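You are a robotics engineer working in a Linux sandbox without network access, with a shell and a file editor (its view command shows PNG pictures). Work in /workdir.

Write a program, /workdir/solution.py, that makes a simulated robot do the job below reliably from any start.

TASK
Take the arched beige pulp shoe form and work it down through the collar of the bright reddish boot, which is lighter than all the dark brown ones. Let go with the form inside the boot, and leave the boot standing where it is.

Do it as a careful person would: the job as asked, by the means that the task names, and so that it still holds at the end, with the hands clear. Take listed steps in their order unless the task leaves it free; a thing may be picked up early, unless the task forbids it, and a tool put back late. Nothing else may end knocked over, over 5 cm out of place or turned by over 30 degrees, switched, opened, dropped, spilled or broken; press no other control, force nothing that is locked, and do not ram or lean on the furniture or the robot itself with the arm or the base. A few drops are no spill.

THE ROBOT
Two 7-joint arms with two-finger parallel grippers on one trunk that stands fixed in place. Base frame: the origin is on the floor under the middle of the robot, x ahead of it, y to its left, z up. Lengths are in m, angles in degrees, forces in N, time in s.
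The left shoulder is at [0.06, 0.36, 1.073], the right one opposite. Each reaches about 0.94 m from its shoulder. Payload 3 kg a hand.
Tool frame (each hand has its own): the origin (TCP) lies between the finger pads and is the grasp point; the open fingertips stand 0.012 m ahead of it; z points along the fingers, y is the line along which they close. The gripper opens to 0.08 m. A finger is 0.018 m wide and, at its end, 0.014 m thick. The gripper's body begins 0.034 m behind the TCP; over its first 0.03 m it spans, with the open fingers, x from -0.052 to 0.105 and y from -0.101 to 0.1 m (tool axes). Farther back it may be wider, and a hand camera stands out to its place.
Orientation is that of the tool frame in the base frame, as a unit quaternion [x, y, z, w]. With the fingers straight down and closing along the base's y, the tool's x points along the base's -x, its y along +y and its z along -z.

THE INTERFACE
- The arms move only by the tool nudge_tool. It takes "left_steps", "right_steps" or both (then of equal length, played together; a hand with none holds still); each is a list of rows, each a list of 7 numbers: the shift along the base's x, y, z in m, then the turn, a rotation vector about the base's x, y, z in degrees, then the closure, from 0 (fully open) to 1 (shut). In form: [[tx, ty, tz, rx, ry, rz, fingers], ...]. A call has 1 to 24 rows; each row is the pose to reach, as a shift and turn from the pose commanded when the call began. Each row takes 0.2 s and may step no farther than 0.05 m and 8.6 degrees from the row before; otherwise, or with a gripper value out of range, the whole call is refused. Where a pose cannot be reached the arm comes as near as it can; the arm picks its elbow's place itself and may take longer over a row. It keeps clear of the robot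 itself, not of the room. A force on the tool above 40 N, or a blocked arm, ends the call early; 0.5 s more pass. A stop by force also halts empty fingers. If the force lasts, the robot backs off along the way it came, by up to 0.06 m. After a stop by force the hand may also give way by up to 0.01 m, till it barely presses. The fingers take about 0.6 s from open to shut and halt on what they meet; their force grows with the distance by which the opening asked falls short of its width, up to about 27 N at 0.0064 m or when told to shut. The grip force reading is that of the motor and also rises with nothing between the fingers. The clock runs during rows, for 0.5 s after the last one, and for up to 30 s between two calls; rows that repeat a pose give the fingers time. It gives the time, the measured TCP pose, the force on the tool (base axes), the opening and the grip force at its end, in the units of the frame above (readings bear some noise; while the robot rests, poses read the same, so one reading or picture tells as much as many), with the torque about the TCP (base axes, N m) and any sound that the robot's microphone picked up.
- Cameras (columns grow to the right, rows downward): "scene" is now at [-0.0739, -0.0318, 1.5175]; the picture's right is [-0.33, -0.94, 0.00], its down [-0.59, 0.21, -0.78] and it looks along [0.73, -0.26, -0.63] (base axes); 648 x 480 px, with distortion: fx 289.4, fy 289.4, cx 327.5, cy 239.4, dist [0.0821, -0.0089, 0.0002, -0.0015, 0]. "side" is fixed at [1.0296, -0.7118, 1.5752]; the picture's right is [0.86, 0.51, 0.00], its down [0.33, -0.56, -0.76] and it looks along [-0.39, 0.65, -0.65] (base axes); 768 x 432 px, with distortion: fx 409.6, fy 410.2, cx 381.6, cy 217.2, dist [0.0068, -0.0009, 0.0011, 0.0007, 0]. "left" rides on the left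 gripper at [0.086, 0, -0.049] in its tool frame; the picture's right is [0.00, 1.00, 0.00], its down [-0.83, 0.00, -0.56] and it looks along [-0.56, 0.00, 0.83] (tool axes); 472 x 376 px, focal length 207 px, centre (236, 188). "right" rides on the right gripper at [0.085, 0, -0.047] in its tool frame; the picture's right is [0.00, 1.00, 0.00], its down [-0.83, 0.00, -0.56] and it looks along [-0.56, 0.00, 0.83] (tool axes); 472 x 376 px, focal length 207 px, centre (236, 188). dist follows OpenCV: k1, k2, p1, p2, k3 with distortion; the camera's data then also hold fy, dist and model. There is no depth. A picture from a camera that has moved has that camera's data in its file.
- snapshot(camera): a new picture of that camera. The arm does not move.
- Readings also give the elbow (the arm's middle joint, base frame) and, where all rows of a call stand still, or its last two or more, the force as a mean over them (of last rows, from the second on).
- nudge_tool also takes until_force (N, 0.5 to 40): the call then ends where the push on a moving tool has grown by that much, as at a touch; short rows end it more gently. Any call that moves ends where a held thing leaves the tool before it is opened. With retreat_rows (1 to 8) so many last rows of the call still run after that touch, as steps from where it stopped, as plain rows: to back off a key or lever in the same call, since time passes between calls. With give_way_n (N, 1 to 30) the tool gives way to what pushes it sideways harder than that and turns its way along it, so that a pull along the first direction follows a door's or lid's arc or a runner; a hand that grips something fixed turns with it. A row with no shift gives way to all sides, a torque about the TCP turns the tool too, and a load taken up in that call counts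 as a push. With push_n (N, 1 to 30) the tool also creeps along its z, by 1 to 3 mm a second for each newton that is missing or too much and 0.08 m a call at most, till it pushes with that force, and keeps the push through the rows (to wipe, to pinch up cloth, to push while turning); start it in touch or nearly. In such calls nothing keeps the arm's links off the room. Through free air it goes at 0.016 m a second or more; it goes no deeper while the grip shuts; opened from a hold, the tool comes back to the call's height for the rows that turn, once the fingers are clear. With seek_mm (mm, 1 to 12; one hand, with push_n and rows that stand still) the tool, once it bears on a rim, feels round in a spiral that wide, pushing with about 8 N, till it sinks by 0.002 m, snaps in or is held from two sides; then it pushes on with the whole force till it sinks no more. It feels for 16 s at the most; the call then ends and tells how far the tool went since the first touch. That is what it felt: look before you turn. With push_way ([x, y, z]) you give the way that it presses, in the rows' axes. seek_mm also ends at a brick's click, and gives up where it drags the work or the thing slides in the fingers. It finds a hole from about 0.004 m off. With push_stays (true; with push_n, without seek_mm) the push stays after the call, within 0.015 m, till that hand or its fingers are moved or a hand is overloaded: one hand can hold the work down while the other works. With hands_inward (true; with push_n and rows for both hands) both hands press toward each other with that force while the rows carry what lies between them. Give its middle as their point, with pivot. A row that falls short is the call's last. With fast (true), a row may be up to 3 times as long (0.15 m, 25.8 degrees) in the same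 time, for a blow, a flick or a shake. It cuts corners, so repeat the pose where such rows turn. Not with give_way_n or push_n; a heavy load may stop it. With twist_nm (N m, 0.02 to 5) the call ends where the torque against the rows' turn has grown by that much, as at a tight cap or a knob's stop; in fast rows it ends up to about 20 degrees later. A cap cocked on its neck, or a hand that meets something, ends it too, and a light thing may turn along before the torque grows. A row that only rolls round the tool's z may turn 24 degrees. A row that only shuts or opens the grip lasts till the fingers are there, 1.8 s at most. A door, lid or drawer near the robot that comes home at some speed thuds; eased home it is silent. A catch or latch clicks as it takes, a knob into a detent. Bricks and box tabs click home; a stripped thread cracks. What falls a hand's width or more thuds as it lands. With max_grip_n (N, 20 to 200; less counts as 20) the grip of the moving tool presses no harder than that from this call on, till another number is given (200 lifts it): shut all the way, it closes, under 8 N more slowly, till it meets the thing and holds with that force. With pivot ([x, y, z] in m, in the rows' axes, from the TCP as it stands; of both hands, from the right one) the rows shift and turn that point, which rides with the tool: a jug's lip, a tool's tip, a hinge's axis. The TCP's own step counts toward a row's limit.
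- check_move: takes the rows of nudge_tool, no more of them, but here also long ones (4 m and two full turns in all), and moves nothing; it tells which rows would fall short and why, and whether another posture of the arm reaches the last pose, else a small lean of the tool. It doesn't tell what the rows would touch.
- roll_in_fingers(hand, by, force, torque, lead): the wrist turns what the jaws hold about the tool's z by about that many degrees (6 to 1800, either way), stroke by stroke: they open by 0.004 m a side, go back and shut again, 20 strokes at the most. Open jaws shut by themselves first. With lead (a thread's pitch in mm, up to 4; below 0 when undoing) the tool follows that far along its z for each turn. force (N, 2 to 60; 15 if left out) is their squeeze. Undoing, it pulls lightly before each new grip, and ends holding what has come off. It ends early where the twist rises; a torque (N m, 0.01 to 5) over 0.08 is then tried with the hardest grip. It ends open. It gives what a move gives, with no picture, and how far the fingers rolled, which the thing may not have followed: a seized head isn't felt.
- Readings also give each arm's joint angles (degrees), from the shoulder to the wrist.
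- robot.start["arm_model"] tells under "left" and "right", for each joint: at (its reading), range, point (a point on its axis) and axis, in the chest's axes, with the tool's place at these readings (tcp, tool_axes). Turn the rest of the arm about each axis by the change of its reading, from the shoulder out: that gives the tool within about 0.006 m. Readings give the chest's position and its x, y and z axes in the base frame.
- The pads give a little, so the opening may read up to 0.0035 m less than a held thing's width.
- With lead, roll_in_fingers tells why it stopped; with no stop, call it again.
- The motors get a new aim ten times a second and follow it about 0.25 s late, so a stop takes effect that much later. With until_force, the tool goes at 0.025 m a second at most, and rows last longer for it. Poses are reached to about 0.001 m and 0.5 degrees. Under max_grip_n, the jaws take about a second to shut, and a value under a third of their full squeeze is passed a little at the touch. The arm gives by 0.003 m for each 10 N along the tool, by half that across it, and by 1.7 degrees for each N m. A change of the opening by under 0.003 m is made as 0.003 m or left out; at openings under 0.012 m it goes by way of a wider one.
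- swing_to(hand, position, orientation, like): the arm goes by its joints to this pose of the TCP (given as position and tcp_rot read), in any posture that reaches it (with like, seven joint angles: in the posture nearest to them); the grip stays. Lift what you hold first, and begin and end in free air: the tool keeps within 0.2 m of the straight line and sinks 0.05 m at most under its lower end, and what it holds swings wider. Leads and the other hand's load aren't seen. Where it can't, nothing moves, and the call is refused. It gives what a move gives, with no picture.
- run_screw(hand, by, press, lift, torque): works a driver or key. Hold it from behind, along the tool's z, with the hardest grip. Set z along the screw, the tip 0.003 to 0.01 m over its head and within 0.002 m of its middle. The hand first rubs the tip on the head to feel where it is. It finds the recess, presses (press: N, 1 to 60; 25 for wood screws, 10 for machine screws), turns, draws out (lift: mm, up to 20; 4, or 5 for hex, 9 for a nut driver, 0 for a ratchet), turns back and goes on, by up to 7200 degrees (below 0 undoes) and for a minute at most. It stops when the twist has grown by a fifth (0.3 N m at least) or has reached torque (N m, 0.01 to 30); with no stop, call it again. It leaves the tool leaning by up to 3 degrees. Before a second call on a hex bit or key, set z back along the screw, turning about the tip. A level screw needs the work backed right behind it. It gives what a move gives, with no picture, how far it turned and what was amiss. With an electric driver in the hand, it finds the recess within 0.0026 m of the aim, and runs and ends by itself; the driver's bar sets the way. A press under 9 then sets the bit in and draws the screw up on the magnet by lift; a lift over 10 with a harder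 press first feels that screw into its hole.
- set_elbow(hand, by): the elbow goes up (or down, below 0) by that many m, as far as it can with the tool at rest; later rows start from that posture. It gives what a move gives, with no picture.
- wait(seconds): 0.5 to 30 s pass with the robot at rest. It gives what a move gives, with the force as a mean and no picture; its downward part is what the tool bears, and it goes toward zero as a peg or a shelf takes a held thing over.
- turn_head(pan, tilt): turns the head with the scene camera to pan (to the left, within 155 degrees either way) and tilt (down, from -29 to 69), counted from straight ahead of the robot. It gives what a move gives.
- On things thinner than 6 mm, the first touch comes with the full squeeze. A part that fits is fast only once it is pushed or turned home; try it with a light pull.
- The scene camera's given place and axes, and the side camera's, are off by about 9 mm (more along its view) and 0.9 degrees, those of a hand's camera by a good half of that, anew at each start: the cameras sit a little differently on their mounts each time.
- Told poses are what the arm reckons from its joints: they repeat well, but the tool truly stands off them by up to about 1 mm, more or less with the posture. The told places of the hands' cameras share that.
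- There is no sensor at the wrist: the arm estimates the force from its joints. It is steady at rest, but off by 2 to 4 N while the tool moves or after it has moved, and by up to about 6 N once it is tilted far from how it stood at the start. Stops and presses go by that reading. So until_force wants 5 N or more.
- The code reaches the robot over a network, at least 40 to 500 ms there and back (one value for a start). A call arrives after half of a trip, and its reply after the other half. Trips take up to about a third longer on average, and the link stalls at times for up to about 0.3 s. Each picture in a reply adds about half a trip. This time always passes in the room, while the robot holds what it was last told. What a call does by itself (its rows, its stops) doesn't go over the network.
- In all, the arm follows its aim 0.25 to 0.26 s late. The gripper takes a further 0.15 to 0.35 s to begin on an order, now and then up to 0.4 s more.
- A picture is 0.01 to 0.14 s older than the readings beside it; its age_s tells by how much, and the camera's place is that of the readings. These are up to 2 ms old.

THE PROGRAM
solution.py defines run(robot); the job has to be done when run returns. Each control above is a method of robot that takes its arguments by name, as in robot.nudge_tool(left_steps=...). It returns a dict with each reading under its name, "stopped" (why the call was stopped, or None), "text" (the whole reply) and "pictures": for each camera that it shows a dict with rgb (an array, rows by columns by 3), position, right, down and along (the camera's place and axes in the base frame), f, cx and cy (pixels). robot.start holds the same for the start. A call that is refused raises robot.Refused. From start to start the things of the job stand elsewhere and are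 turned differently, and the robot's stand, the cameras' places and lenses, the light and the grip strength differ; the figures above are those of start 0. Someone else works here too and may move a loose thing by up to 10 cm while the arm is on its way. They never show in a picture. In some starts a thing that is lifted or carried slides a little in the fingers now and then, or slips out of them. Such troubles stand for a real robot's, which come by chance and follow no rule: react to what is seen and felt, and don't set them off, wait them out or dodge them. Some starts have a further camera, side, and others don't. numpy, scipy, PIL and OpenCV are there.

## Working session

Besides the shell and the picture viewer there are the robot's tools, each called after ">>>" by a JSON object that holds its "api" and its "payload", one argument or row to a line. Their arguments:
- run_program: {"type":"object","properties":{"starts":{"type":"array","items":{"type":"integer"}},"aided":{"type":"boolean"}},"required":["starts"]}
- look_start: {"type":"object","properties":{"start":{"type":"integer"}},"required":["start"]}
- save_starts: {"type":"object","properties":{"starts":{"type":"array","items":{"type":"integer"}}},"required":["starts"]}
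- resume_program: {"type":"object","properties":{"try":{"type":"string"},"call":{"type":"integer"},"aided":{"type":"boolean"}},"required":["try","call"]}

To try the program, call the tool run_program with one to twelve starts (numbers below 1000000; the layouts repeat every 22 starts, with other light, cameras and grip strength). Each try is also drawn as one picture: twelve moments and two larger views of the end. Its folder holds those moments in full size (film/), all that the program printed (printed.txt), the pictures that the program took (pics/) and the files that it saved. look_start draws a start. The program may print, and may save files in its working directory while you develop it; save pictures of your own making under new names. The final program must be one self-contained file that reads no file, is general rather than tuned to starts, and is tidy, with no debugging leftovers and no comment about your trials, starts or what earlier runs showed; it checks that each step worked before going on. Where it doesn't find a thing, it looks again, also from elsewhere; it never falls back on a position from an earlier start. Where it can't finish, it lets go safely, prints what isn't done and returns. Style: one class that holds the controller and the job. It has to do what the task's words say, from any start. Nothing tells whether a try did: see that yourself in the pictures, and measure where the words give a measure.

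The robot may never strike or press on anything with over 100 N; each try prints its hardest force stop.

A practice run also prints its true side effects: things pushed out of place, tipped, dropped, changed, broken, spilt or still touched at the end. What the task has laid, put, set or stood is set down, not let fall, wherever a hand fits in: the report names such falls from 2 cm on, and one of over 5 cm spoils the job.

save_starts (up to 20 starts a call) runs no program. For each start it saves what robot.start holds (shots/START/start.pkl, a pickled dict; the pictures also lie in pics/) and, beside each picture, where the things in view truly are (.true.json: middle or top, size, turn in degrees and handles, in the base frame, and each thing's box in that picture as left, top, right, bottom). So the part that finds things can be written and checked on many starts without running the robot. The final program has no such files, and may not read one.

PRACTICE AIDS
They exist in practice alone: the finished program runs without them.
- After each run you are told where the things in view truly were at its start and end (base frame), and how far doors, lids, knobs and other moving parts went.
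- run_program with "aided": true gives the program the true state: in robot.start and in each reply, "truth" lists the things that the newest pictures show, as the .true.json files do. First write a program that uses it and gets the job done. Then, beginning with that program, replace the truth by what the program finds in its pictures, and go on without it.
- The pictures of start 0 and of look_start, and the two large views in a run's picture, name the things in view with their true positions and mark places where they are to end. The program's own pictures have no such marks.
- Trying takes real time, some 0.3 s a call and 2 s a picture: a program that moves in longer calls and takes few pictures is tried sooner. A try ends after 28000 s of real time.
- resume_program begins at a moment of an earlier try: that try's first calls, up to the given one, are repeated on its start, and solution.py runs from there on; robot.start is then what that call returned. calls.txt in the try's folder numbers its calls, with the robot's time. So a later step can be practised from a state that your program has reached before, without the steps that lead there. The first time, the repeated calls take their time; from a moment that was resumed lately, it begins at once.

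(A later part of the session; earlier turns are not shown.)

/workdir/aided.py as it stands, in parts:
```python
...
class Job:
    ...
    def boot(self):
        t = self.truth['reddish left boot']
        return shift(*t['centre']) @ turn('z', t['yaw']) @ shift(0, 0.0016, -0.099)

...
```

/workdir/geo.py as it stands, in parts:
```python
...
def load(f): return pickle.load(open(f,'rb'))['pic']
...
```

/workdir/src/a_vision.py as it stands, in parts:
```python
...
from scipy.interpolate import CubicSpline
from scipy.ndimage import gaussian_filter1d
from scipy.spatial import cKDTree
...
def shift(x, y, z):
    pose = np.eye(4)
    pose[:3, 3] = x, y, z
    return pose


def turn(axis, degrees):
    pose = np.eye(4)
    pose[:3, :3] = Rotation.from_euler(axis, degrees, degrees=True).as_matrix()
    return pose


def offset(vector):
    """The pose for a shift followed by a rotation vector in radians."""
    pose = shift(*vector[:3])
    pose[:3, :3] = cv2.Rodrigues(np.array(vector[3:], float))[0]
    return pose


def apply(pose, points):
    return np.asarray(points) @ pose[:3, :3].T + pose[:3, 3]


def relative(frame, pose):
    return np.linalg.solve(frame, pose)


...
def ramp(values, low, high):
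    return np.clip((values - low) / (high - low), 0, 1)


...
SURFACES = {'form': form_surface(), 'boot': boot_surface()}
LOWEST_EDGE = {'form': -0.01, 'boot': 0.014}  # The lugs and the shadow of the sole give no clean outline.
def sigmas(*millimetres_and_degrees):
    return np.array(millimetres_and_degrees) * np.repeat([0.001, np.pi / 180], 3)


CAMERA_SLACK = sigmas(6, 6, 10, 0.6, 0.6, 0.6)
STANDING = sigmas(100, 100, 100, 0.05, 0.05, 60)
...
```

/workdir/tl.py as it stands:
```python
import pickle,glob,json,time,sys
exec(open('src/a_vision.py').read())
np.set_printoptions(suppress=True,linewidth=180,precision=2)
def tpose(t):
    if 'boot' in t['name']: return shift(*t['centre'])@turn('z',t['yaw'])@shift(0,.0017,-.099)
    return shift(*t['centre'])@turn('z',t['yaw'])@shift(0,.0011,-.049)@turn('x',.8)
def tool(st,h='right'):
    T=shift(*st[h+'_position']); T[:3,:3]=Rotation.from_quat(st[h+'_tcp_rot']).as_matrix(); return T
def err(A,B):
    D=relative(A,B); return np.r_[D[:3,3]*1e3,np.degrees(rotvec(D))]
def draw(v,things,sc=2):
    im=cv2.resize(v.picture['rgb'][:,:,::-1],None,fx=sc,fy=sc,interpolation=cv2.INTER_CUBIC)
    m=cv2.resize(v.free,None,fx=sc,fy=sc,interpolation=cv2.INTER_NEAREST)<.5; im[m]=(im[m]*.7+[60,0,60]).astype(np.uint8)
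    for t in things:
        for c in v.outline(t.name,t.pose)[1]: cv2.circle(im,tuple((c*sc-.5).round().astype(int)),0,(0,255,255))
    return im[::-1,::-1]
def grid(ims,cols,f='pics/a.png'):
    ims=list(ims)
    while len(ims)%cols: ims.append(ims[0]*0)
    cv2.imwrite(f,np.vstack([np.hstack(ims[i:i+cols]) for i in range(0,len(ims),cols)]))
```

```bash
cd /workdir; cp src/a_vision.py old_vision.py; python3 - <<'E'
s=open('src/a_vision.py').read()
a=s.index("CAMERA_SLACK ="); 
s=s[:a]+'''# How far a pose is likely to be off, along and about its own axes.
CAMERA_SLACK = sigmas(6, 6, 10, 0.6, 0.6, 0.6)
STANDING_SLACK = {'boot': sigmas(100, 100, 100, 0.2, 0.2, 60), 'form': sigmas(100, 100, 100, 1, 1, 60)}
SLIDING_SLACK = sigmas(100, 100, 0.3, 0.05, 0.05, 60)
LOOSE_SLACK = sigmas(20, 20, 20, 2, 2, 10)
HELD_SLACK = sigmas(4, 0.7, 4, 2, 8, 3)
GOOD_SUPPORT = 0.5


def sample(image, pixels):
    return cv2.remap(image, (pixels - 0.5).astype(np.float32), None, cv2.INTER_LINEAR, borderMode=cv2.BORDER_REPLICATE)


def lattice(*axes):
    return np.stack(np.meshgrid(*axes, indexing='ij'), -1)


class View:
    """A picture. `mount` is the error of its camera's given place, shared by all views of that camera."""

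    def __init__(self, picture, mount):
        self.picture, self.mount = picture, mount
        self.told = shift(*picture['position'])
        self.told[:3, :3] = np.column_stack([picture['right'], picture['down'], picture['along']])
        self.rgb = cv2.GaussianBlur(picture['rgb'].astype(np.float32), (0, 0), 0.6)
        red, green, blue = cv2.split(self.rgb + 4)
        redness, yellowness = np.log(red / green), np.log(green / blue)
        self.reddish = ramp(redness, 0.08, 0.23) * ramp(yellowness, 0.3, 0.2)
        self.likeness = {
            'form': ramp(redness + yellowness, 0.02, 0.12) * ramp(redness, 0.19, 0.14) * ramp(redness, -0.07, -0.03),
            'boot': np.maximum(self.reddish, ramp(self.rgb.max(2), 71, 41))}
        self.free = np.zeros(red.shape, np.float32)
        self.free[3:-3, 3:-3] = 1

    @property
    def pose(self):
        return self.told @ offset(self.mount)

    def project(self, pose, points):
        picture = self.picture
        points = apply(relative(self.pose, pose), points)
        depth = np.maximum(points[..., 2], 0.02)
        x, y = points[..., 0] / depth, points[..., 1] / depth
        if 'dist' in picture:
            k1, k2, p1, p2, k3 = picture['dist']
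            r2 = np.minimum(x * x + y * y, 3)
            gain = 1 + r2 * (k1 + r2 * (k2 + r2 * k3))
            x, y = x * gain + 2 * p1 * x * y + p2 * (r2 + 2 * x * x), y * gain + p1 * (r2 + 2 * y * y) + 2 * p2 * x * y
        return np.stack([picture['cx'] + picture['f'] * x, picture['cy'] + picture.get('fy', picture['f']) * y], -1)

    def hull(self, pose, points):
        corners = cv2.convexHull(self.project(pose, points).reshape(-1, 2).astype(np.int32))
        return cv2.fillConvexPoly(np.zeros(self.free.shape, np.uint8), corners, 1)

    def hide(self, mask, margin):
        self.free[cv2.dilate(mask, np.ones((2 * margin + 1, 2 * margin + 1), np.uint8)) > 0] = 0

    def silhouette(self, name, pose, scale=1):
        corners = np.round((self.project(pose, SURFACES[name]) * scale - 0.5) * 16).astype(np.int32)
        quads = np.stack([corners[:-1, :-1], corners[1:, :-1], corners[1:, 1:], corners[:-1, 1:]], 2)
        mask = np.zeros(np.multiply(self.free.shape, scale), np.uint8)
        for quad in quads.reshape(-1, 4, 2):
            cv2.fillConvexPoly(mask, quad, 1, 8, 4)
        return mask

    def outline(self, name, pose):
        """The model's points on its outline, their pixels and the outward normals there; None if out of view."""
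        contours = cv2.findContours(self.silhouette(name, pose, 3), cv2.RETR_EXTERNAL, cv2.CHAIN_APPROX_NONE)[0]
        if not contours or max(map(len, contours)) < 60:
            return None
        curve = gaussian_filter1d(max(contours, key=len)[:, 0].astype(float), 3, axis=0, mode='wrap')
        normals = (np.roll(curve, -4, 0) - np.roll(curve, 4, 0))[::6, ::-1] * [-1, 1]
        pixels = (curve[::6] + 0.5) / 3
        points = SURFACES[name].reshape(-1, 3)
        nearest = cKDTree(self.project(pose, points)).query(pixels)[1]
        return points[nearest], pixels, normals / (np.linalg.norm(normals, axis=1, keepdims=True) + 1e-9)

    def contrast(self, name, pose, shifts):
        """For each shift of the pose, how much more the inside of its outline looks like the thing than the outside."""
        outline = self.outline(name, pose)
        if outline is None:
            return np.zeros(shifts.shape[:-1])
        points, _, normals = (part[::max(1, len(part) // 36)] for part in outline)
        pixels = self.project(np.eye(4), apply(pose, points) + shifts.reshape(-1, 1, 3))
        probe = normals * 0.009 * self.picture['f'] / np.linalg.norm(self.pose[:3, 3] - pose[:3, 3])
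        likeness = self.likeness[name]
        inside = np.minimum(sample(likeness, pixels - probe), sample(likeness, pixels - 2 * probe))
        steps = (inside - sample(likeness, pixels + probe)) * sample(self.free, pixels)
        return steps.mean(1).reshape(shifts.shape[:-1])


class Sighting:
    """The outline of a thing at `pose`, matched to a view's edges within `reach` pixels.

    `support` is the share of the visible outline that lies on such an edge already.
    """

    def __init__(self, view, name, pose, reach):
        self.view, self.support = view, 0
        self.points, self.targets, self.normals = np.zeros((0, 3)), np.zeros((0, 2)), np.zeros((0, 2))
        outline = view.outline(name, pose)
        if outline is None:
            return
        points, pixels, normals = outline
        steps = np.arange(-reach - 6, reach + 6.1, 0.5)
        lines = pixels[:, None] + steps[:, None] * normals[:, None]
        slopes = np.linalg.norm(gaussian_filter1d(sample(view.rgb, lines), 1.5, axis=1, order=1), axis=2)
        windows = sliding_window_view(sample(view.likeness[name], lines), 25, axis=1)
        borders = windows[..., :11].max(2) - windows[..., 16:21].mean(2)
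        before, here, after = slopes[:, 11:-13], slopes[:, 12:-12], slopes[:, 13:-11]
        steps, free = steps[12:-12], sample(view.free, lines[:, 12:-12]) > 0.5
        worth = (here > before) * (here >= after) * (borders > 0.45) * free * borders * here
        best = np.arange(len(points)), (worth * np.exp(-0.5 * (steps / reach) ** 2)).argmax(1)
        found = steps[best[1]] + (after - before)[best] / (4 * (2 * here - before - after)[best] + 1e-6)
        visible = free[:, len(steps) // 2] & (points[:, 2] > LOWEST_EDGE[name])
        keep = visible & (worth[best] > 1.5)
        self.points, self.normals = points[keep], normals[keep]
        self.targets = (view.project(pose, points) + found[:, None] * normals)[keep]
        self.support = (np.abs(found[keep]) < 1.4).sum() / max(visible.sum(), 25)

    def misses(self, pose):
        return ((self.view.project(pose, self.points) - self.targets) * self.normals).sum(1)


class Thing:
    """The form or the boot. Its pose is `frame`, moved by a `change` that is likely within `slack`, times `seat`."""

    def __init__(self, name, frame, slack, seat=np.eye(4)):
        self.name, self.frame, self.slack, self.seat = name, frame, slack, seat
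        self.change = np.zeros(6)
        self.sightings = []

    @property
    def pose(self):
        return self.frame @ offset(self.change) @ self.seat

    @property
    def support(self):
        return np.mean([sighting.support for sighting in self.sightings])

    def worst_miss(self):
        return max(np.median(np.abs(sighting.misses(self.pose))) for sighting in self.sightings)

    def trace(self, views, reaches=(10, 6, 4, 3)):
        """Draws the outline onto the edges in the views."""
        for reach in reaches:
            self.sightings = [Sighting(view, self.name, self.pose, reach) for view in views]
            adjust([self], spreads=(reach, reach / 2, reach / 4, reach / 6))
        self.sightings = [Sighting(view, self.name, self.pose, 3) for view in views]
        return self


def adjust(things, mounts=(), spreads=(30, 10, 3, 1, 0.6, 0.6)):
    """Robust least squares for the things' poses, and the given camera mounts, from all their sightings."""
    def misses():
        return np.concatenate([sighting.misses(thing.pose) for thing in things for sighting in thing.sightings])

    blocks = [thing.change for thing in things] + list(mounts)
    weights = np.concatenate([thing.slack for thing in things] + [CAMERA_SLACK for _ in mounts]) ** -2
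    now, slopes = misses(), []
    for block in blocks:
        for axis in range(6):
            block[axis] += 1e-5
            slopes.append((misses() - now) / 1e-5)
            block[axis] -= 1e-5
    slopes = np.array(slopes)
    for spread in spreads:
        trusted = slopes / (1 + (now / spread) ** 2)
        step = np.linalg.solve(trusted @ slopes.T + np.diag(weights), trusted @ now + weights * np.concatenate(blocks))
        for block, change in zip(blocks, step.reshape(-1, 6)):
            block -= change
        now = misses()


def search(name, views, guesses, across, up=0.0):
    """Slides each guessed pose about. Gives the best contrast and place of each, the best first."""
    level = np.arange(-across, across + 0.001, 0.01)
    shifts = lattice(level, level, np.arange(-up, up + 0.001, 0.015))
    results = []
    for guess in guesses:
        scores = [view.contrast(name, guess, shifts) for view in views]
        total = np.mean(scores, 0)
        if len(views) > 1:
            total = (total + 3 * np.mean([maximum_filter(score, 3) for score in scores], 0)) / 4
        best = np.unravel_index(total.argmax(), total.shape)
        results.append((total[best], shift(*shifts[best]) @ guess))
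    return sorted(results, key=lambda result: -result[0])


def likely_places(name, views, count):
    """The spots over the work area where all views show the thing's colour."""
    spots = lattice(np.arange(0.4, 1.08, 0.015), np.arange(-0.8, 0.7, 0.015), np.arange(0.74, 0.94, 0.015))
    votes = []
    for view in views:
        if name == 'boot':
            heat = cv2.GaussianBlur(view.reddish * view.rgb[..., 0] ** 2, (0, 0), 8)
        else:
            heat = view.likeness[name] * view.rgb[..., 0]
            heat = np.maximum(cv2.GaussianBlur(heat, (0, 0), 5) - cv2.GaussianBlur(heat, (0, 0), 16), 0)
        pixels = view.project(np.eye(4), spots.reshape(len(spots), -1, 3))
        votes.append(np.sqrt(sample(heat * view.free, pixels)))
    votes = (np.sort(votes, 0)[-2:].prod(0)).reshape(spots.shape[:-1])
    places = []
    for _ in range(count):
        places.append(spots[np.unravel_index(votes.argmax(), votes.shape)])
        votes[np.linalg.norm((spots - places[-1])[..., :2], axis=-1) < 0.09] = -1
    return places


def lightness(boot, views):
    """How much lighter the boot at this pose is than the other reddish things in the views."""
    ratios = []
    for view in views:
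        inside, leather = view.silhouette('boot', boot) > 0, (view.reddish * view.free > 0.7)
        if (inside & leather).sum() > 30 and (~inside & leather).sum() > 30:
            ratios.append(np.median(view.rgb[inside & leather, 0]) / np.median(view.rgb[~inside & leather, 0]))
    return np.mean(ratios) if ratios else 0


def detect(name, views):
    """The rough pose of the standing form or of the light boot in two or more views, or None."""
    found = []
    for place in likely_places(name, views, 4):
        guesses = [shift(*place) @ shift(0, 0, -0.05) @ turn('z', yaw) for yaw in range(0, 360, 20)]
        pose = search(name, views, guesses, 0.07, 0.045)[0][1]
        score, pose = search(name, views, [pose @ turn('z', yaw) for yaw in range(-15, 16, 5)], 0.02, 0.03)[0]
        found.append((score, lightness(pose, views) if name == 'boot' else 9, pose))
    return found
'''
s=s.replace("from scipy.ndimage import gaussian_filter1d","from scipy.ndimage import gaussian_filter1d, maximum_filter")
open('src/a_vision.py','w').write(s)
E
cat > t5.py <<'E'
exec(open('tl.py').read())
for s in range(int(sys.argv[1]),22,2):
    st=pickle.load(open(f'shots/{s}/start.pkl','rb')); T={t['name']:t for t in json.load(open(f'shots/{s}/pics/000_scene.true.json'))['things']}
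    V=[View(st['pictures'][c],np.zeros(6)) for c in ('left','right')]; t0=time.time(); o=f'{s:2d}'
    for n,k in (('boot','reddish left boot'),('form','pulp shoe form')):
        R=detect(n,V); P=tpose(T[k])
        good=[r for r in R if np.linalg.norm(err(P,r[2])[:3])<50]; bad=[r for r in R if np.linalg.norm(err(P,r[2])[:3])>=50]
        g=max(good,key=lambda r:r[0]) if good else None; b=max(bad,key=lambda r:r[0]) if bad else None
        o+=f' | {n} '+(f'{g[0]:.2f} L{g[1]:.2f} {err(P,g[2])[[0,1,2,5]].round()}' if g else 'NONE')+(f' other {b[0]:.2f} L{b[1]:.2f} {b[2][:3,3]}' if b else '')
    print(o,round(time.time()-t0,1))
E
export OMP_NUM_THREADS=1; python3 t5.py 0 > o1 & python3 t5.py 1 > o2; wait; cat o1 o2
```

```text
 0 | boot 0.75 L2.01 [  1.   1. -10.   1.] other 0.32 L1.26 [1.15 0.51 0.75] | form NONE other 0.45 L9.00 [0.99 0.01 0.75] 2.7
 2 | boot 0.73 L1.49 [  9.   2. -10.  -1.] other 0.28 L0.88 [1.01 0.14 0.84] | form NONE other 0.44 L9.00 [1.12 0.01 0.69] 2.3
 4 | boot 0.65 L1.72 [ -7. -11. -10.  -3.] other 0.29 L1.00 [1.08 0.32 0.89] | form NONE other 0.45 L9.00 [1.11 0.04 0.69] 2.2
 6 | boot 0.57 L1.63 [ 18.   9. -25.  -1.] other 0.28 L0.73 [ 1.02 -0.06  0.8 ] | form 0.78 L9.00 [ 23.   3. -20.   2.] other 0.52 L9.00 [1.08 0.49 0.72] 2.3
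 8 | boot 0.69 L1.53 [-4. -2.  5. -2.] other 0.26 L1.85 [ 0.91 -0.17  0.64] | form NONE other 0.42 L9.00 [ 1.05 -0.03  0.73] 2.2
10 | boot 0.58 L2.34 [-22.  -1. -25.   4.] other 0.24 L0.87 [1.17 0.4  0.77] | form 0.62 L9.00 [ 13.   3. -20.   2.] other 0.45 L9.00 [0.97 0.31 0.86] 2.2
12 | boot 0.83 L2.18 [ -1. -10. -10.   1.] other 0.25 L0.87 [0.98 0.18 0.75] | form 0.69 L9.00 [-2. -2. -5.  2.] other 0.51 L9.00 [ 1.   -0.05  0.69] 2.2
14 | boot 0.67 L2.07 [ 8.  2.  5. -2.] other 0.41 L1.92 [ 0.77 -0.22  0.7 ] | form NONE other 0.45 L9.00 [1.06 0.49 0.75] 2.2
16 | boot 0.75 L1.73 [-3. -6.  5.  2.] other 0.38 L1.76 [ 0.83 -0.34  0.73] | form NONE other 0.50 L9.00 [ 1.08 -0.    0.73] 2.2
18 | boot 0.66 L2.02 [  1.  -1. -10.   1.] other 0.45 L2.01 [ 0.72 -0.22  0.81] | form 0.55 L9.00 [-2.  3. -5.  2.] other 0.48 L9.00 [ 1.04 -0.    0.7 ] 2.1
20 | boot 0.72 L2.37 [15.  1. 20.  3.] other 0.27 L0.68 [0.95 0.   0.84] | form 0.78 L9.00 [ 8.  3. 10.  2.] other 0.37 L9.00 [ 1.11 -0.59  0.75] 2.1
 1 | boot 0.66 L1.92 [  2. -13. -25.  -2.] other 0.48 L1.92 [ 0.63 -0.18  0.81] | form 0.67 L9.00 [ 8.  3. -5. -3.] other 0.51 L9.00 [0.99 0.57 0.72] 2.6
 3 | boot 0.67 L1.85 [ 0. -4.  5. -1.] other 0.29 L0.84 [1.04 0.35 0.75] | form 0.72 L9.00 [ 23.   3. -20.   2.] other 0.47 L9.00 [ 1.12 -0.6   0.73] 2.1
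 5 | boot 0.82 L2.13 [-4.  4.  5.  3.] | form 0.78 L9.00 [-2. -2. 10.  2.] other 0.40 L9.00 [1.03 0.51 0.73] 2.2
 7 | boot 0.65 L2.22 [ 4. -2.  5. -1.] other 0.25 L0.82 [0.99 0.24 0.75] | form NONE other 0.46 L9.00 [0.88 0.33 0.86] 2.1
 9 | boot 0.83 L1.64 [  3. -13. -10.   1.] other 0.42 L1.55 [ 0.79 -0.32  0.69] | form 0.60 L9.00 [ 8.  8. 10.  2.] other 0.47 L9.00 [1.   0.41 0.8 ] 2.1
11 | boot 0.67 L2.51 [-10.  -1.   5.  -0.] other 0.29 L0.70 [0.91 0.07 0.89] | form 0.84 L9.00 [ 8. -2. -5.  2.] other 0.48 L9.00 [ 1.1  -0.64  0.75] 2.1
13 | boot 0.77 L2.19 [-9. -4.  5.  2.] other 0.26 L2.37 [ 0.67 -0.25  0.81] | form 0.63 L9.00 [13.  3. -5.  2.] other 0.47 L9.00 [1.03 0.57 0.72] 2.2
15 | boot 0.73 L1.74 [-7.  1.  5.  5.] other 0.34 L2.16 [ 0.87 -0.25  0.64] | form 0.64 L9.00 [-2.  8. -5.  2.] other 0.48 L9.00 [1.01 0.34 0.75] 2.2
17 | boot 0.64 L2.13 [0. 5. 5. 1.] other 0.26 L2.35 [ 0.81 -0.17  0.72] | form 0.77 L9.00 [ 3.  3. -5.  2.] other 0.47 L9.00 [1.06 0.54 0.75] 2.2
19 | boot 0.64 L2.31 [-0.  2.  5.  3.] other 0.28 L0.88 [0.9  0.26 0.87] | form 0.87 L9.00 [-7.  3. 10.  2.] other 0.44 L9.00 [0.99 0.05 0.7 ] 2.1
21 | boot 0.67 L1.89 [ -7.   4. -10.   1.] other 0.32 L1.94 [ 0.75 -0.23  0.72] | form NONE other 0.44 L9.00 [ 0.89 -0.02  0.81] 2.1
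```

```bash
cd /workdir; ls; cat src/a_vision.py
```

```text
adopt.py
aided.py
boot_model.npz
cal008.pkl
clear.py
common.py
exp.py
feas.py
fitboot.py
fitform.py
fitform2.py
fitlib.py
form_model.npz
geo.py
kin.py
m_a.pkl
m_b.pkl
m_c.pkl
m_d.pkl
mont.py
o1
o2
old_vision.py
pics
refit.py
runs
sdf.npy
sheet.py
shots
solution.py
src
start0
stats.py
t1.py
t2.py
t3.py
t4.py
t5.py
tl.py
"""Pinches the pulp shoe form by its tongue and works it down into the reddish boot.

Poses are 4 x 4 matrices, lengths are in m and angles in degrees unless a table says otherwise.
The frames of the form and the boot lie under their middles, with x toward the toe and z up.
"""
import cv2
import numpy as np
from numpy.lib.stride_tricks import sliding_window_view
from scipy.interpolate import CubicSpline
from scipy.ndimage import gaussian_filter1d, maximum_filter
from scipy.spatial import cKDTree
from scipy.spatial.transform import Rotation

# Arches of the form from tongue to toe (mm): foot x, ridge x, half width, ridge z, foot z, two exponents.
FORM_ARCHES = [
    [-24.4, -80.0, 32.0, 94.5, 2.7, 0.49, 0.79],
    [-23.1, -61.0, 33.9, 76.5, 4.2, 0.33, 0.85],
    [-16.1, -38.1, 33.2, 62.5, 2.9, 0.41, 0.88],
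    [-4.3, -5.7, 32.0, 50.1, 2.7, 0.50, 0.91],
    [12.9, 29.6, 30.7, 42.4, 3.0, 0.59, 0.92],
    [33.7, 60.3, 29.2, 35.0, 4.0, 0.60, 0.88],
    [65.4, 75.6, 26.1, 23.0, 5.8, 0.60, 0.85],
    [75.8, 80.9, 19.0, 12.6, 8.2, 0.61, 0.84]]
# Rings of the boot from sole to rim (mm): z, back x, front x, half width, taper, middle y, skew, exponent.
BOOT_RINGS = [
    [0.0, -126.2, 110.6, 43.4, 0.30, 1.4, -6.3, 0.75],
    [12.0, -129.7, 127.8, 47.4, 0.27, 0.9, -6.5, 0.76],
    [26.0, -131.2, 131.8, 46.6, 0.24, 0.4, -6.6, 0.77],
    [42.0, -129.5, 129.3, 43.6, 0.20, 0.0, -6.4, 0.79],
    [56.0, -131.8, 120.0, 42.8, 0.16, 0.2, -5.1, 0.80],
    [68.0, -132.0, 85.1, 38.8, 0.10, 0.3, -2.7, 0.83],
    [80.0, -130.2, 43.4, 37.9, 0.03, 0.1, -0.9, 0.86],
    [98.0, -126.6, 14.5, 39.4, 0.00, -0.2, 0.0, 0.89],
    [120.0, -123.5, -0.7, 39.2, 0.00, -0.3, 0.1, 0.92],
    [145.0, -124.4, -6.3, 39.2, 0.00, -0.2, 0.1, 0.93],
    [165.2, -128.0, -6.7, 38.3, 0.00, -0.2, -0.1, 0.93]]


def shift(x, y, z):
    pose = np.eye(4)
    pose[:3, 3] = x, y, z
    return pose


def turn(axis, degrees):
    pose = np.eye(4)
    pose[:3, :3] = Rotation.from_euler(axis, degrees, degrees=True).as_matrix()
    return pose


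def offset(vector):
    """The pose for a shift followed by a rotation vector in radians."""
    pose = shift(*vector[:3])
    pose[:3, :3] = cv2.Rodrigues(np.array(vector[3:], float))[0]
    return pose


def apply(pose, points):
    return np.asarray(points) @ pose[:3, :3].T + pose[:3, 3]


def relative(frame, pose):
    return np.linalg.solve(frame, pose)


def rotvec(pose):
    return Rotation.from_matrix(pose[:3, :3]).as_rotvec()


def heading(vector):
    return np.degrees(np.arctan2(vector[1], vector[0]))


def ramp(values, low, high):
    return np.clip((values - low) / (high - low), 0, 1)


def power(values, exponent):
    return np.sign(values) * np.abs(values) ** exponent


def loft(table, count):
    spline = CubicSpline(np.arange(len(table)), table, bc_type='natural')
    return spline(np.linspace(0, len(table) - 1, count)).T[:, :, None]


def form_surface():
    foot_x, ridge_x, width, ridge_z, foot_z, sweep, exponent = loft(FORM_ARCHES, 29)
    across = np.linspace(-np.pi / 2, np.pi / 2, 41)
    angle = (np.pi / 2 * np.sin(across) + across) / 2
    rise = np.abs(np.cos(angle)) ** exponent
    return np.stack([foot_x + (ridge_x - foot_x) * rise ** sweep, width * power(np.sin(angle), exponent),
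                     foot_z + (ridge_z - foot_z) * rise], -1) / 1000


def boot_surface():
    z, back, front, width, taper, middle, skew, exponent = loft(BOOT_RINGS, 31)
    angle = np.linspace(0, 2 * np.pi, 61)
    along, across = power(np.cos(angle), exponent), power(np.sin(angle), exponent)
    return np.stack([(back + front + (front - back) * along) / 2,
                     width * across * (1 + taper * along) + middle + skew * along,
                     z + ramp(z, 120, z[-1]) * (1.6 * along + 7.9 * along ** 2)], -1) / 1000


SURFACES = {'form': form_surface(), 'boot': boot_surface()}
LOWEST_EDGE = {'form': -0.01, 'boot': 0.014}  # The lugs and the shadow of the sole give no clean outline.


def sigmas(*millimetres_and_degrees):
    return np.array(millimetres_and_degrees) * np.repeat([0.001, np.pi / 180], 3)


# How far a pose is likely to be off, along and about its own axes.
CAMERA_SLACK = sigmas(6, 6, 10, 0.6, 0.6, 0.6)
STANDING_SLACK = {'boot': sigmas(100, 100, 100, 0.2, 0.2, 60), 'form': sigmas(100, 100, 100, 1, 1, 60)}
SLIDING_SLACK = sigmas(100, 100, 0.3, 0.05, 0.05, 60)
LOOSE_SLACK = sigmas(20, 20, 20, 2, 2, 10)
HELD_SLACK = sigmas(4, 0.7, 4, 2, 8, 3)
GOOD_SUPPORT = 0.5


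def sample(image, pixels):
    return cv2.remap(image, (pixels - 0.5).astype(np.float32), None, cv2.INTER_LINEAR, borderMode=cv2.BORDER_REPLICATE)


def lattice(*axes):
    return np.stack(np.meshgrid(*axes, indexing='ij'), -1)


class View:
    """A picture. `mount` is the error of its camera's given place, shared by all views of that camera."""

    def __init__(self, picture, mount):
        self.picture, self.mount = picture, mount
        self.told = shift(*picture['position'])
        self.told[:3, :3] = np.column_stack([picture['right'], picture['down'], picture['along']])
        self.rgb = cv2.GaussianBlur(picture['rgb'].astype(np.float32), (0, 0), 0.6)
        red, green, blue = cv2.split(self.rgb + 4)
        redness, yellowness = np.log(red / green), np.log(green / blue)
        self.reddish = ramp(redness, 0.08, 0.23) * ramp(yellowness, 0.3, 0.2)
        self.likeness = {
            'form': ramp(redness + yellowness, 0.02, 0.12) * ramp(redness, 0.19, 0.14) * ramp(redness, -0.07, -0.03),
            'boot': np.maximum(self.reddish, ramp(self.rgb.max(2), 71, 41))}
        self.free = np.zeros(red.shape, np.float32)
        self.free[3:-3, 3:-3] = 1

    @property
    def pose(self):
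        return self.told @ offset(self.mount)

    def project(self, pose, points):
        picture = self.picture
        points = apply(relative(self.pose, pose), points)
        depth = np.maximum(points[..., 2], 0.02)
        x, y = points[..., 0] / depth, points[..., 1] / depth
        if 'dist' in picture:
            k1, k2, p1, p2, k3 = picture['dist']
            r2 = np.minimum(x * x + y * y, 3)
            gain = 1 + r2 * (k1 + r2 * (k2 + r2 * k3))
            x, y = x * gain + 2 * p1 * x * y + p2 * (r2 + 2 * x * x), y * gain + p1 * (r2 + 2 * y * y) + 2 * p2 * x * y
        return np.stack([picture['cx'] + picture['f'] * x, picture['cy'] + picture.get('fy', picture['f']) * y], -1)

    def hull(self, pose, points):
        corners = cv2.convexHull(self.project(pose, points).reshape(-1, 2).astype(np.int32))
        return cv2.fillConvexPoly(np.zeros(self.free.shape, np.uint8), corners, 1)

    def hide(self, mask, margin):
        self.free[cv2.dilate(mask, np.ones((2 * margin + 1, 2 * margin + 1), np.uint8)) > 0] = 0

    def silhouette(self, name, pose, scale=1):
        corners = np.round((self.project(pose, SURFACES[name]) * scale - 0.5) * 16).astype(np.int32)
        quads = np.stack([corners[:-1, :-1], corners[1:, :-1], corners[1:, 1:], corners[:-1, 1:]], 2)
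        mask = np.zeros(np.multiply(self.free.shape, scale), np.uint8)
        for quad in quads.reshape(-1, 4, 2):
            cv2.fillConvexPoly(mask, quad, 1, 8, 4)
        return mask

    def outline(self, name, pose):
        """The model's points on its outline, their pixels and the outward normals there; None if out of view."""
        contours = cv2.findContours(self.silhouette(name, pose, 3), cv2.RETR_EXTERNAL, cv2.CHAIN_APPROX_NONE)[0]
        if not contours or max(map(len, contours)) < 60:
            return None
        curve = gaussian_filter1d(max(contours, key=len)[:, 0].astype(float), 3, axis=0, mode='wrap')
        normals = (np.roll(curve, -4, 0) - np.roll(curve, 4, 0))[::6, ::-1] * [-1, 1]
        pixels = (curve[::6] + 0.5) / 3
        points = SURFACES[name].reshape(-1, 3)
        nearest = cKDTree(self.project(pose, points)).query(pixels)[1]
        return points[nearest], pixels, normals / (np.linalg.norm(normals, axis=1, keepdims=True) + 1e-9)

    def contrast(self, name, pose, shifts):
        """For each shift of the pose, how much more the inside of its outline looks like the thing than the outside."""
        outline = self.outline(name, pose)
        if outline is None:
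            return np.zeros(shifts.shape[:-1])
        points, _, normals = (part[::max(1, len(part) // 36)] for part in outline)
        pixels = self.project(np.eye(4), apply(pose, points) + shifts.reshape(-1, 1, 3))
        probe = normals * 0.009 * self.picture['f'] / np.linalg.norm(self.pose[:3, 3] - pose[:3, 3])
        likeness = self.likeness[name]
        inside = np.minimum(sample(likeness, pixels - probe), sample(likeness, pixels - 2 * probe))
        steps = (inside - sample(likeness, pixels + probe)) * sample(self.free, pixels)
        return steps.mean(1).reshape(shifts.shape[:-1])


class Sighting:
    """The outline of a thing at `pose`, matched to a view's edges within `reach` pixels.

    `support` is the share of the visible outline that lies on such an edge already.
    """

    def __init__(self, view, name, pose, reach):
        self.view, self.support = view, 0
        self.points, self.targets, self.normals = np.zeros((0, 3)), np.zeros((0, 2)), np.zeros((0, 2))
        outline = view.outline(name, pose)
        if outline is None:
            return
        points, pixels, normals = outline
        steps = np.arange(-reach - 6, reach + 6.1, 0.5)
        lines = pixels[:, None] + steps[:, None] * normals[:, None]
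        slopes = np.linalg.norm(gaussian_filter1d(sample(view.rgb, lines), 1.5, axis=1, order=1), axis=2)
        windows = sliding_window_view(sample(view.likeness[name], lines), 25, axis=1)
        borders = windows[..., :11].max(2) - windows[..., 16:21].mean(2)
        before, here, after = slopes[:, 11:-13], slopes[:, 12:-12], slopes[:, 13:-11]
        steps, free = steps[12:-12], sample(view.free, lines[:, 12:-12]) > 0.5
        worth = (here > before) * (here >= after) * (borders > 0.45) * free * borders * here
        best = np.arange(len(points)), (worth * np.exp(-0.5 * (steps / reach) ** 2)).argmax(1)
        found = steps[best[1]] + (after - before)[best] / (4 * (2 * here - before - after)[best] + 1e-6)
        visible = free[:, len(steps) // 2] & (points[:, 2] > LOWEST_EDGE[name])
        keep = visible & (worth[best] > 1.5)
        self.points, self.normals = points[keep], normals[keep]
        self.targets = (view.project(pose, points) + found[:, None] * normals)[keep]
        self.support = (np.abs(found[keep]) < 1.4).sum() / max(visible.sum(), 25)

    def misses(self, pose):
        return ((self.view.project(pose, self.points) - self.targets) * self.normals).sum(1)


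class Thing:
    """The form or the boot. Its pose is `frame`, moved by a `change` that is likely within `slack`, times `seat`."""

    def __init__(self, name, frame, slack, seat=np.eye(4)):
        self.name, self.frame, self.slack, self.seat = name, frame, slack, seat
        self.change = np.zeros(6)
        self.sightings = []

    @property
    def pose(self):
        return self.frame @ offset(self.change) @ self.seat

    @property
    def support(self):
        return np.mean([sighting.support for sighting in self.sightings])

    def worst_miss(self):
        return max(np.median(np.abs(sighting.misses(self.pose))) for sighting in self.sightings)

    def trace(self, views, reaches=(10, 6, 4, 3)):
        """Draws the outline onto the edges in the views."""
        for reach in reaches:
            self.sightings = [Sighting(view, self.name, self.pose, reach) for view in views]
            adjust([self], spreads=(reach, reach / 2, reach / 4, reach / 6))
        self.sightings = [Sighting(view, self.name, self.pose, 3) for view in views]
        return self


def adjust(things, mounts=(), spreads=(30, 10, 3, 1, 0.6, 0.6)):
    """Robust least squares for the things' poses, and the given camera mounts, from all their sightings."""
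    def misses():
        return np.concatenate([sighting.misses(thing.pose) for thing in things for sighting in thing.sightings])

    blocks = [thing.change for thing in things] + list(mounts)
    weights = np.concatenate([thing.slack for thing in things] + [CAMERA_SLACK for _ in mounts]) ** -2
    now, slopes = misses(), []
    for block in blocks:
        for axis in range(6):
            block[axis] += 1e-5
            slopes.append((misses() - now) / 1e-5)
            block[axis] -= 1e-5
    slopes = np.array(slopes)
    for spread in spreads:
        trusted = slopes / (1 + (now / spread) ** 2)
        step = np.linalg.solve(trusted @ slopes.T + np.diag(weights), trusted @ now + weights * np.concatenate(blocks))
        for block, change in zip(blocks, step.reshape(-1, 6)):
            block -= change
        now = misses()


def search(name, views, guesses, across, up=0.0):
    """Slides each guessed pose about. Gives the best contrast and place of each, the best first."""
    level = np.arange(-across, across + 0.001, 0.01)
    shifts = lattice(level, level, np.arange(-up, up + 0.001, 0.015))
    results = []
    for guess in guesses:
        scores = [view.contrast(name, guess, shifts) for view in views]
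        total = np.mean(scores, 0)
        if len(views) > 1:
            total = (total + 3 * np.mean([maximum_filter(score, 3) for score in scores], 0)) / 4
        best = np.unravel_index(total.argmax(), total.shape)
        results.append((total[best], shift(*shifts[best]) @ guess))
    return sorted(results, key=lambda result: -result[0])


def likely_places(name, views, count):
    """The spots over the work area where all views show the thing's colour."""
    spots = lattice(np.arange(0.4, 1.08, 0.015), np.arange(-0.8, 0.7, 0.015), np.arange(0.74, 0.94, 0.015))
    votes = []
    for view in views:
        if name == 'boot':
            heat = cv2.GaussianBlur(view.reddish * view.rgb[..., 0] ** 2, (0, 0), 8)
        else:
            heat = view.likeness[name] * view.rgb[..., 0]
            heat = np.maximum(cv2.GaussianBlur(heat, (0, 0), 5) - cv2.GaussianBlur(heat, (0, 0), 16), 0)
        pixels = view.project(np.eye(4), spots.reshape(len(spots), -1, 3))
        votes.append(np.sqrt(sample(heat * view.free, pixels)))
    votes = (np.sort(votes, 0)[-2:].prod(0)).reshape(spots.shape[:-1])
    places = []
    for _ in range(count):
        places.append(spots[np.unravel_index(votes.argmax(), votes.shape)])
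        votes[np.linalg.norm((spots - places[-1])[..., :2], axis=-1) < 0.09] = -1
    return places


def lightness(boot, views):
    """How much lighter the boot at this pose is than the other reddish things in the views."""
    ratios = []
    for view in views:
        inside, leather = view.silhouette('boot', boot) > 0, (view.reddish * view.free > 0.7)
        if (inside & leather).sum() > 30 and (~inside & leather).sum() > 30:
            ratios.append(np.median(view.rgb[inside & leather, 0]) / np.median(view.rgb[~inside & leather, 0]))
    return np.mean(ratios) if ratios else 0


def detect(name, views):
    """The rough pose of the standing form or of the light boot in two or more views, or None."""
    found = []
    for place in likely_places(name, views, 4):
        guesses = [shift(*place) @ shift(0, 0, -0.05) @ turn('z', yaw) for yaw in range(0, 360, 20)]
        pose = search(name, views, guesses, 0.07, 0.045)[0][1]
        score, pose = search(name, views, [pose @ turn('z', yaw) for yaw in range(-15, 16, 5)], 0.02, 0.03)[0]
        found.append((score, lightness(pose, views) if name == 'boot' else 9, pose))
    return found
```

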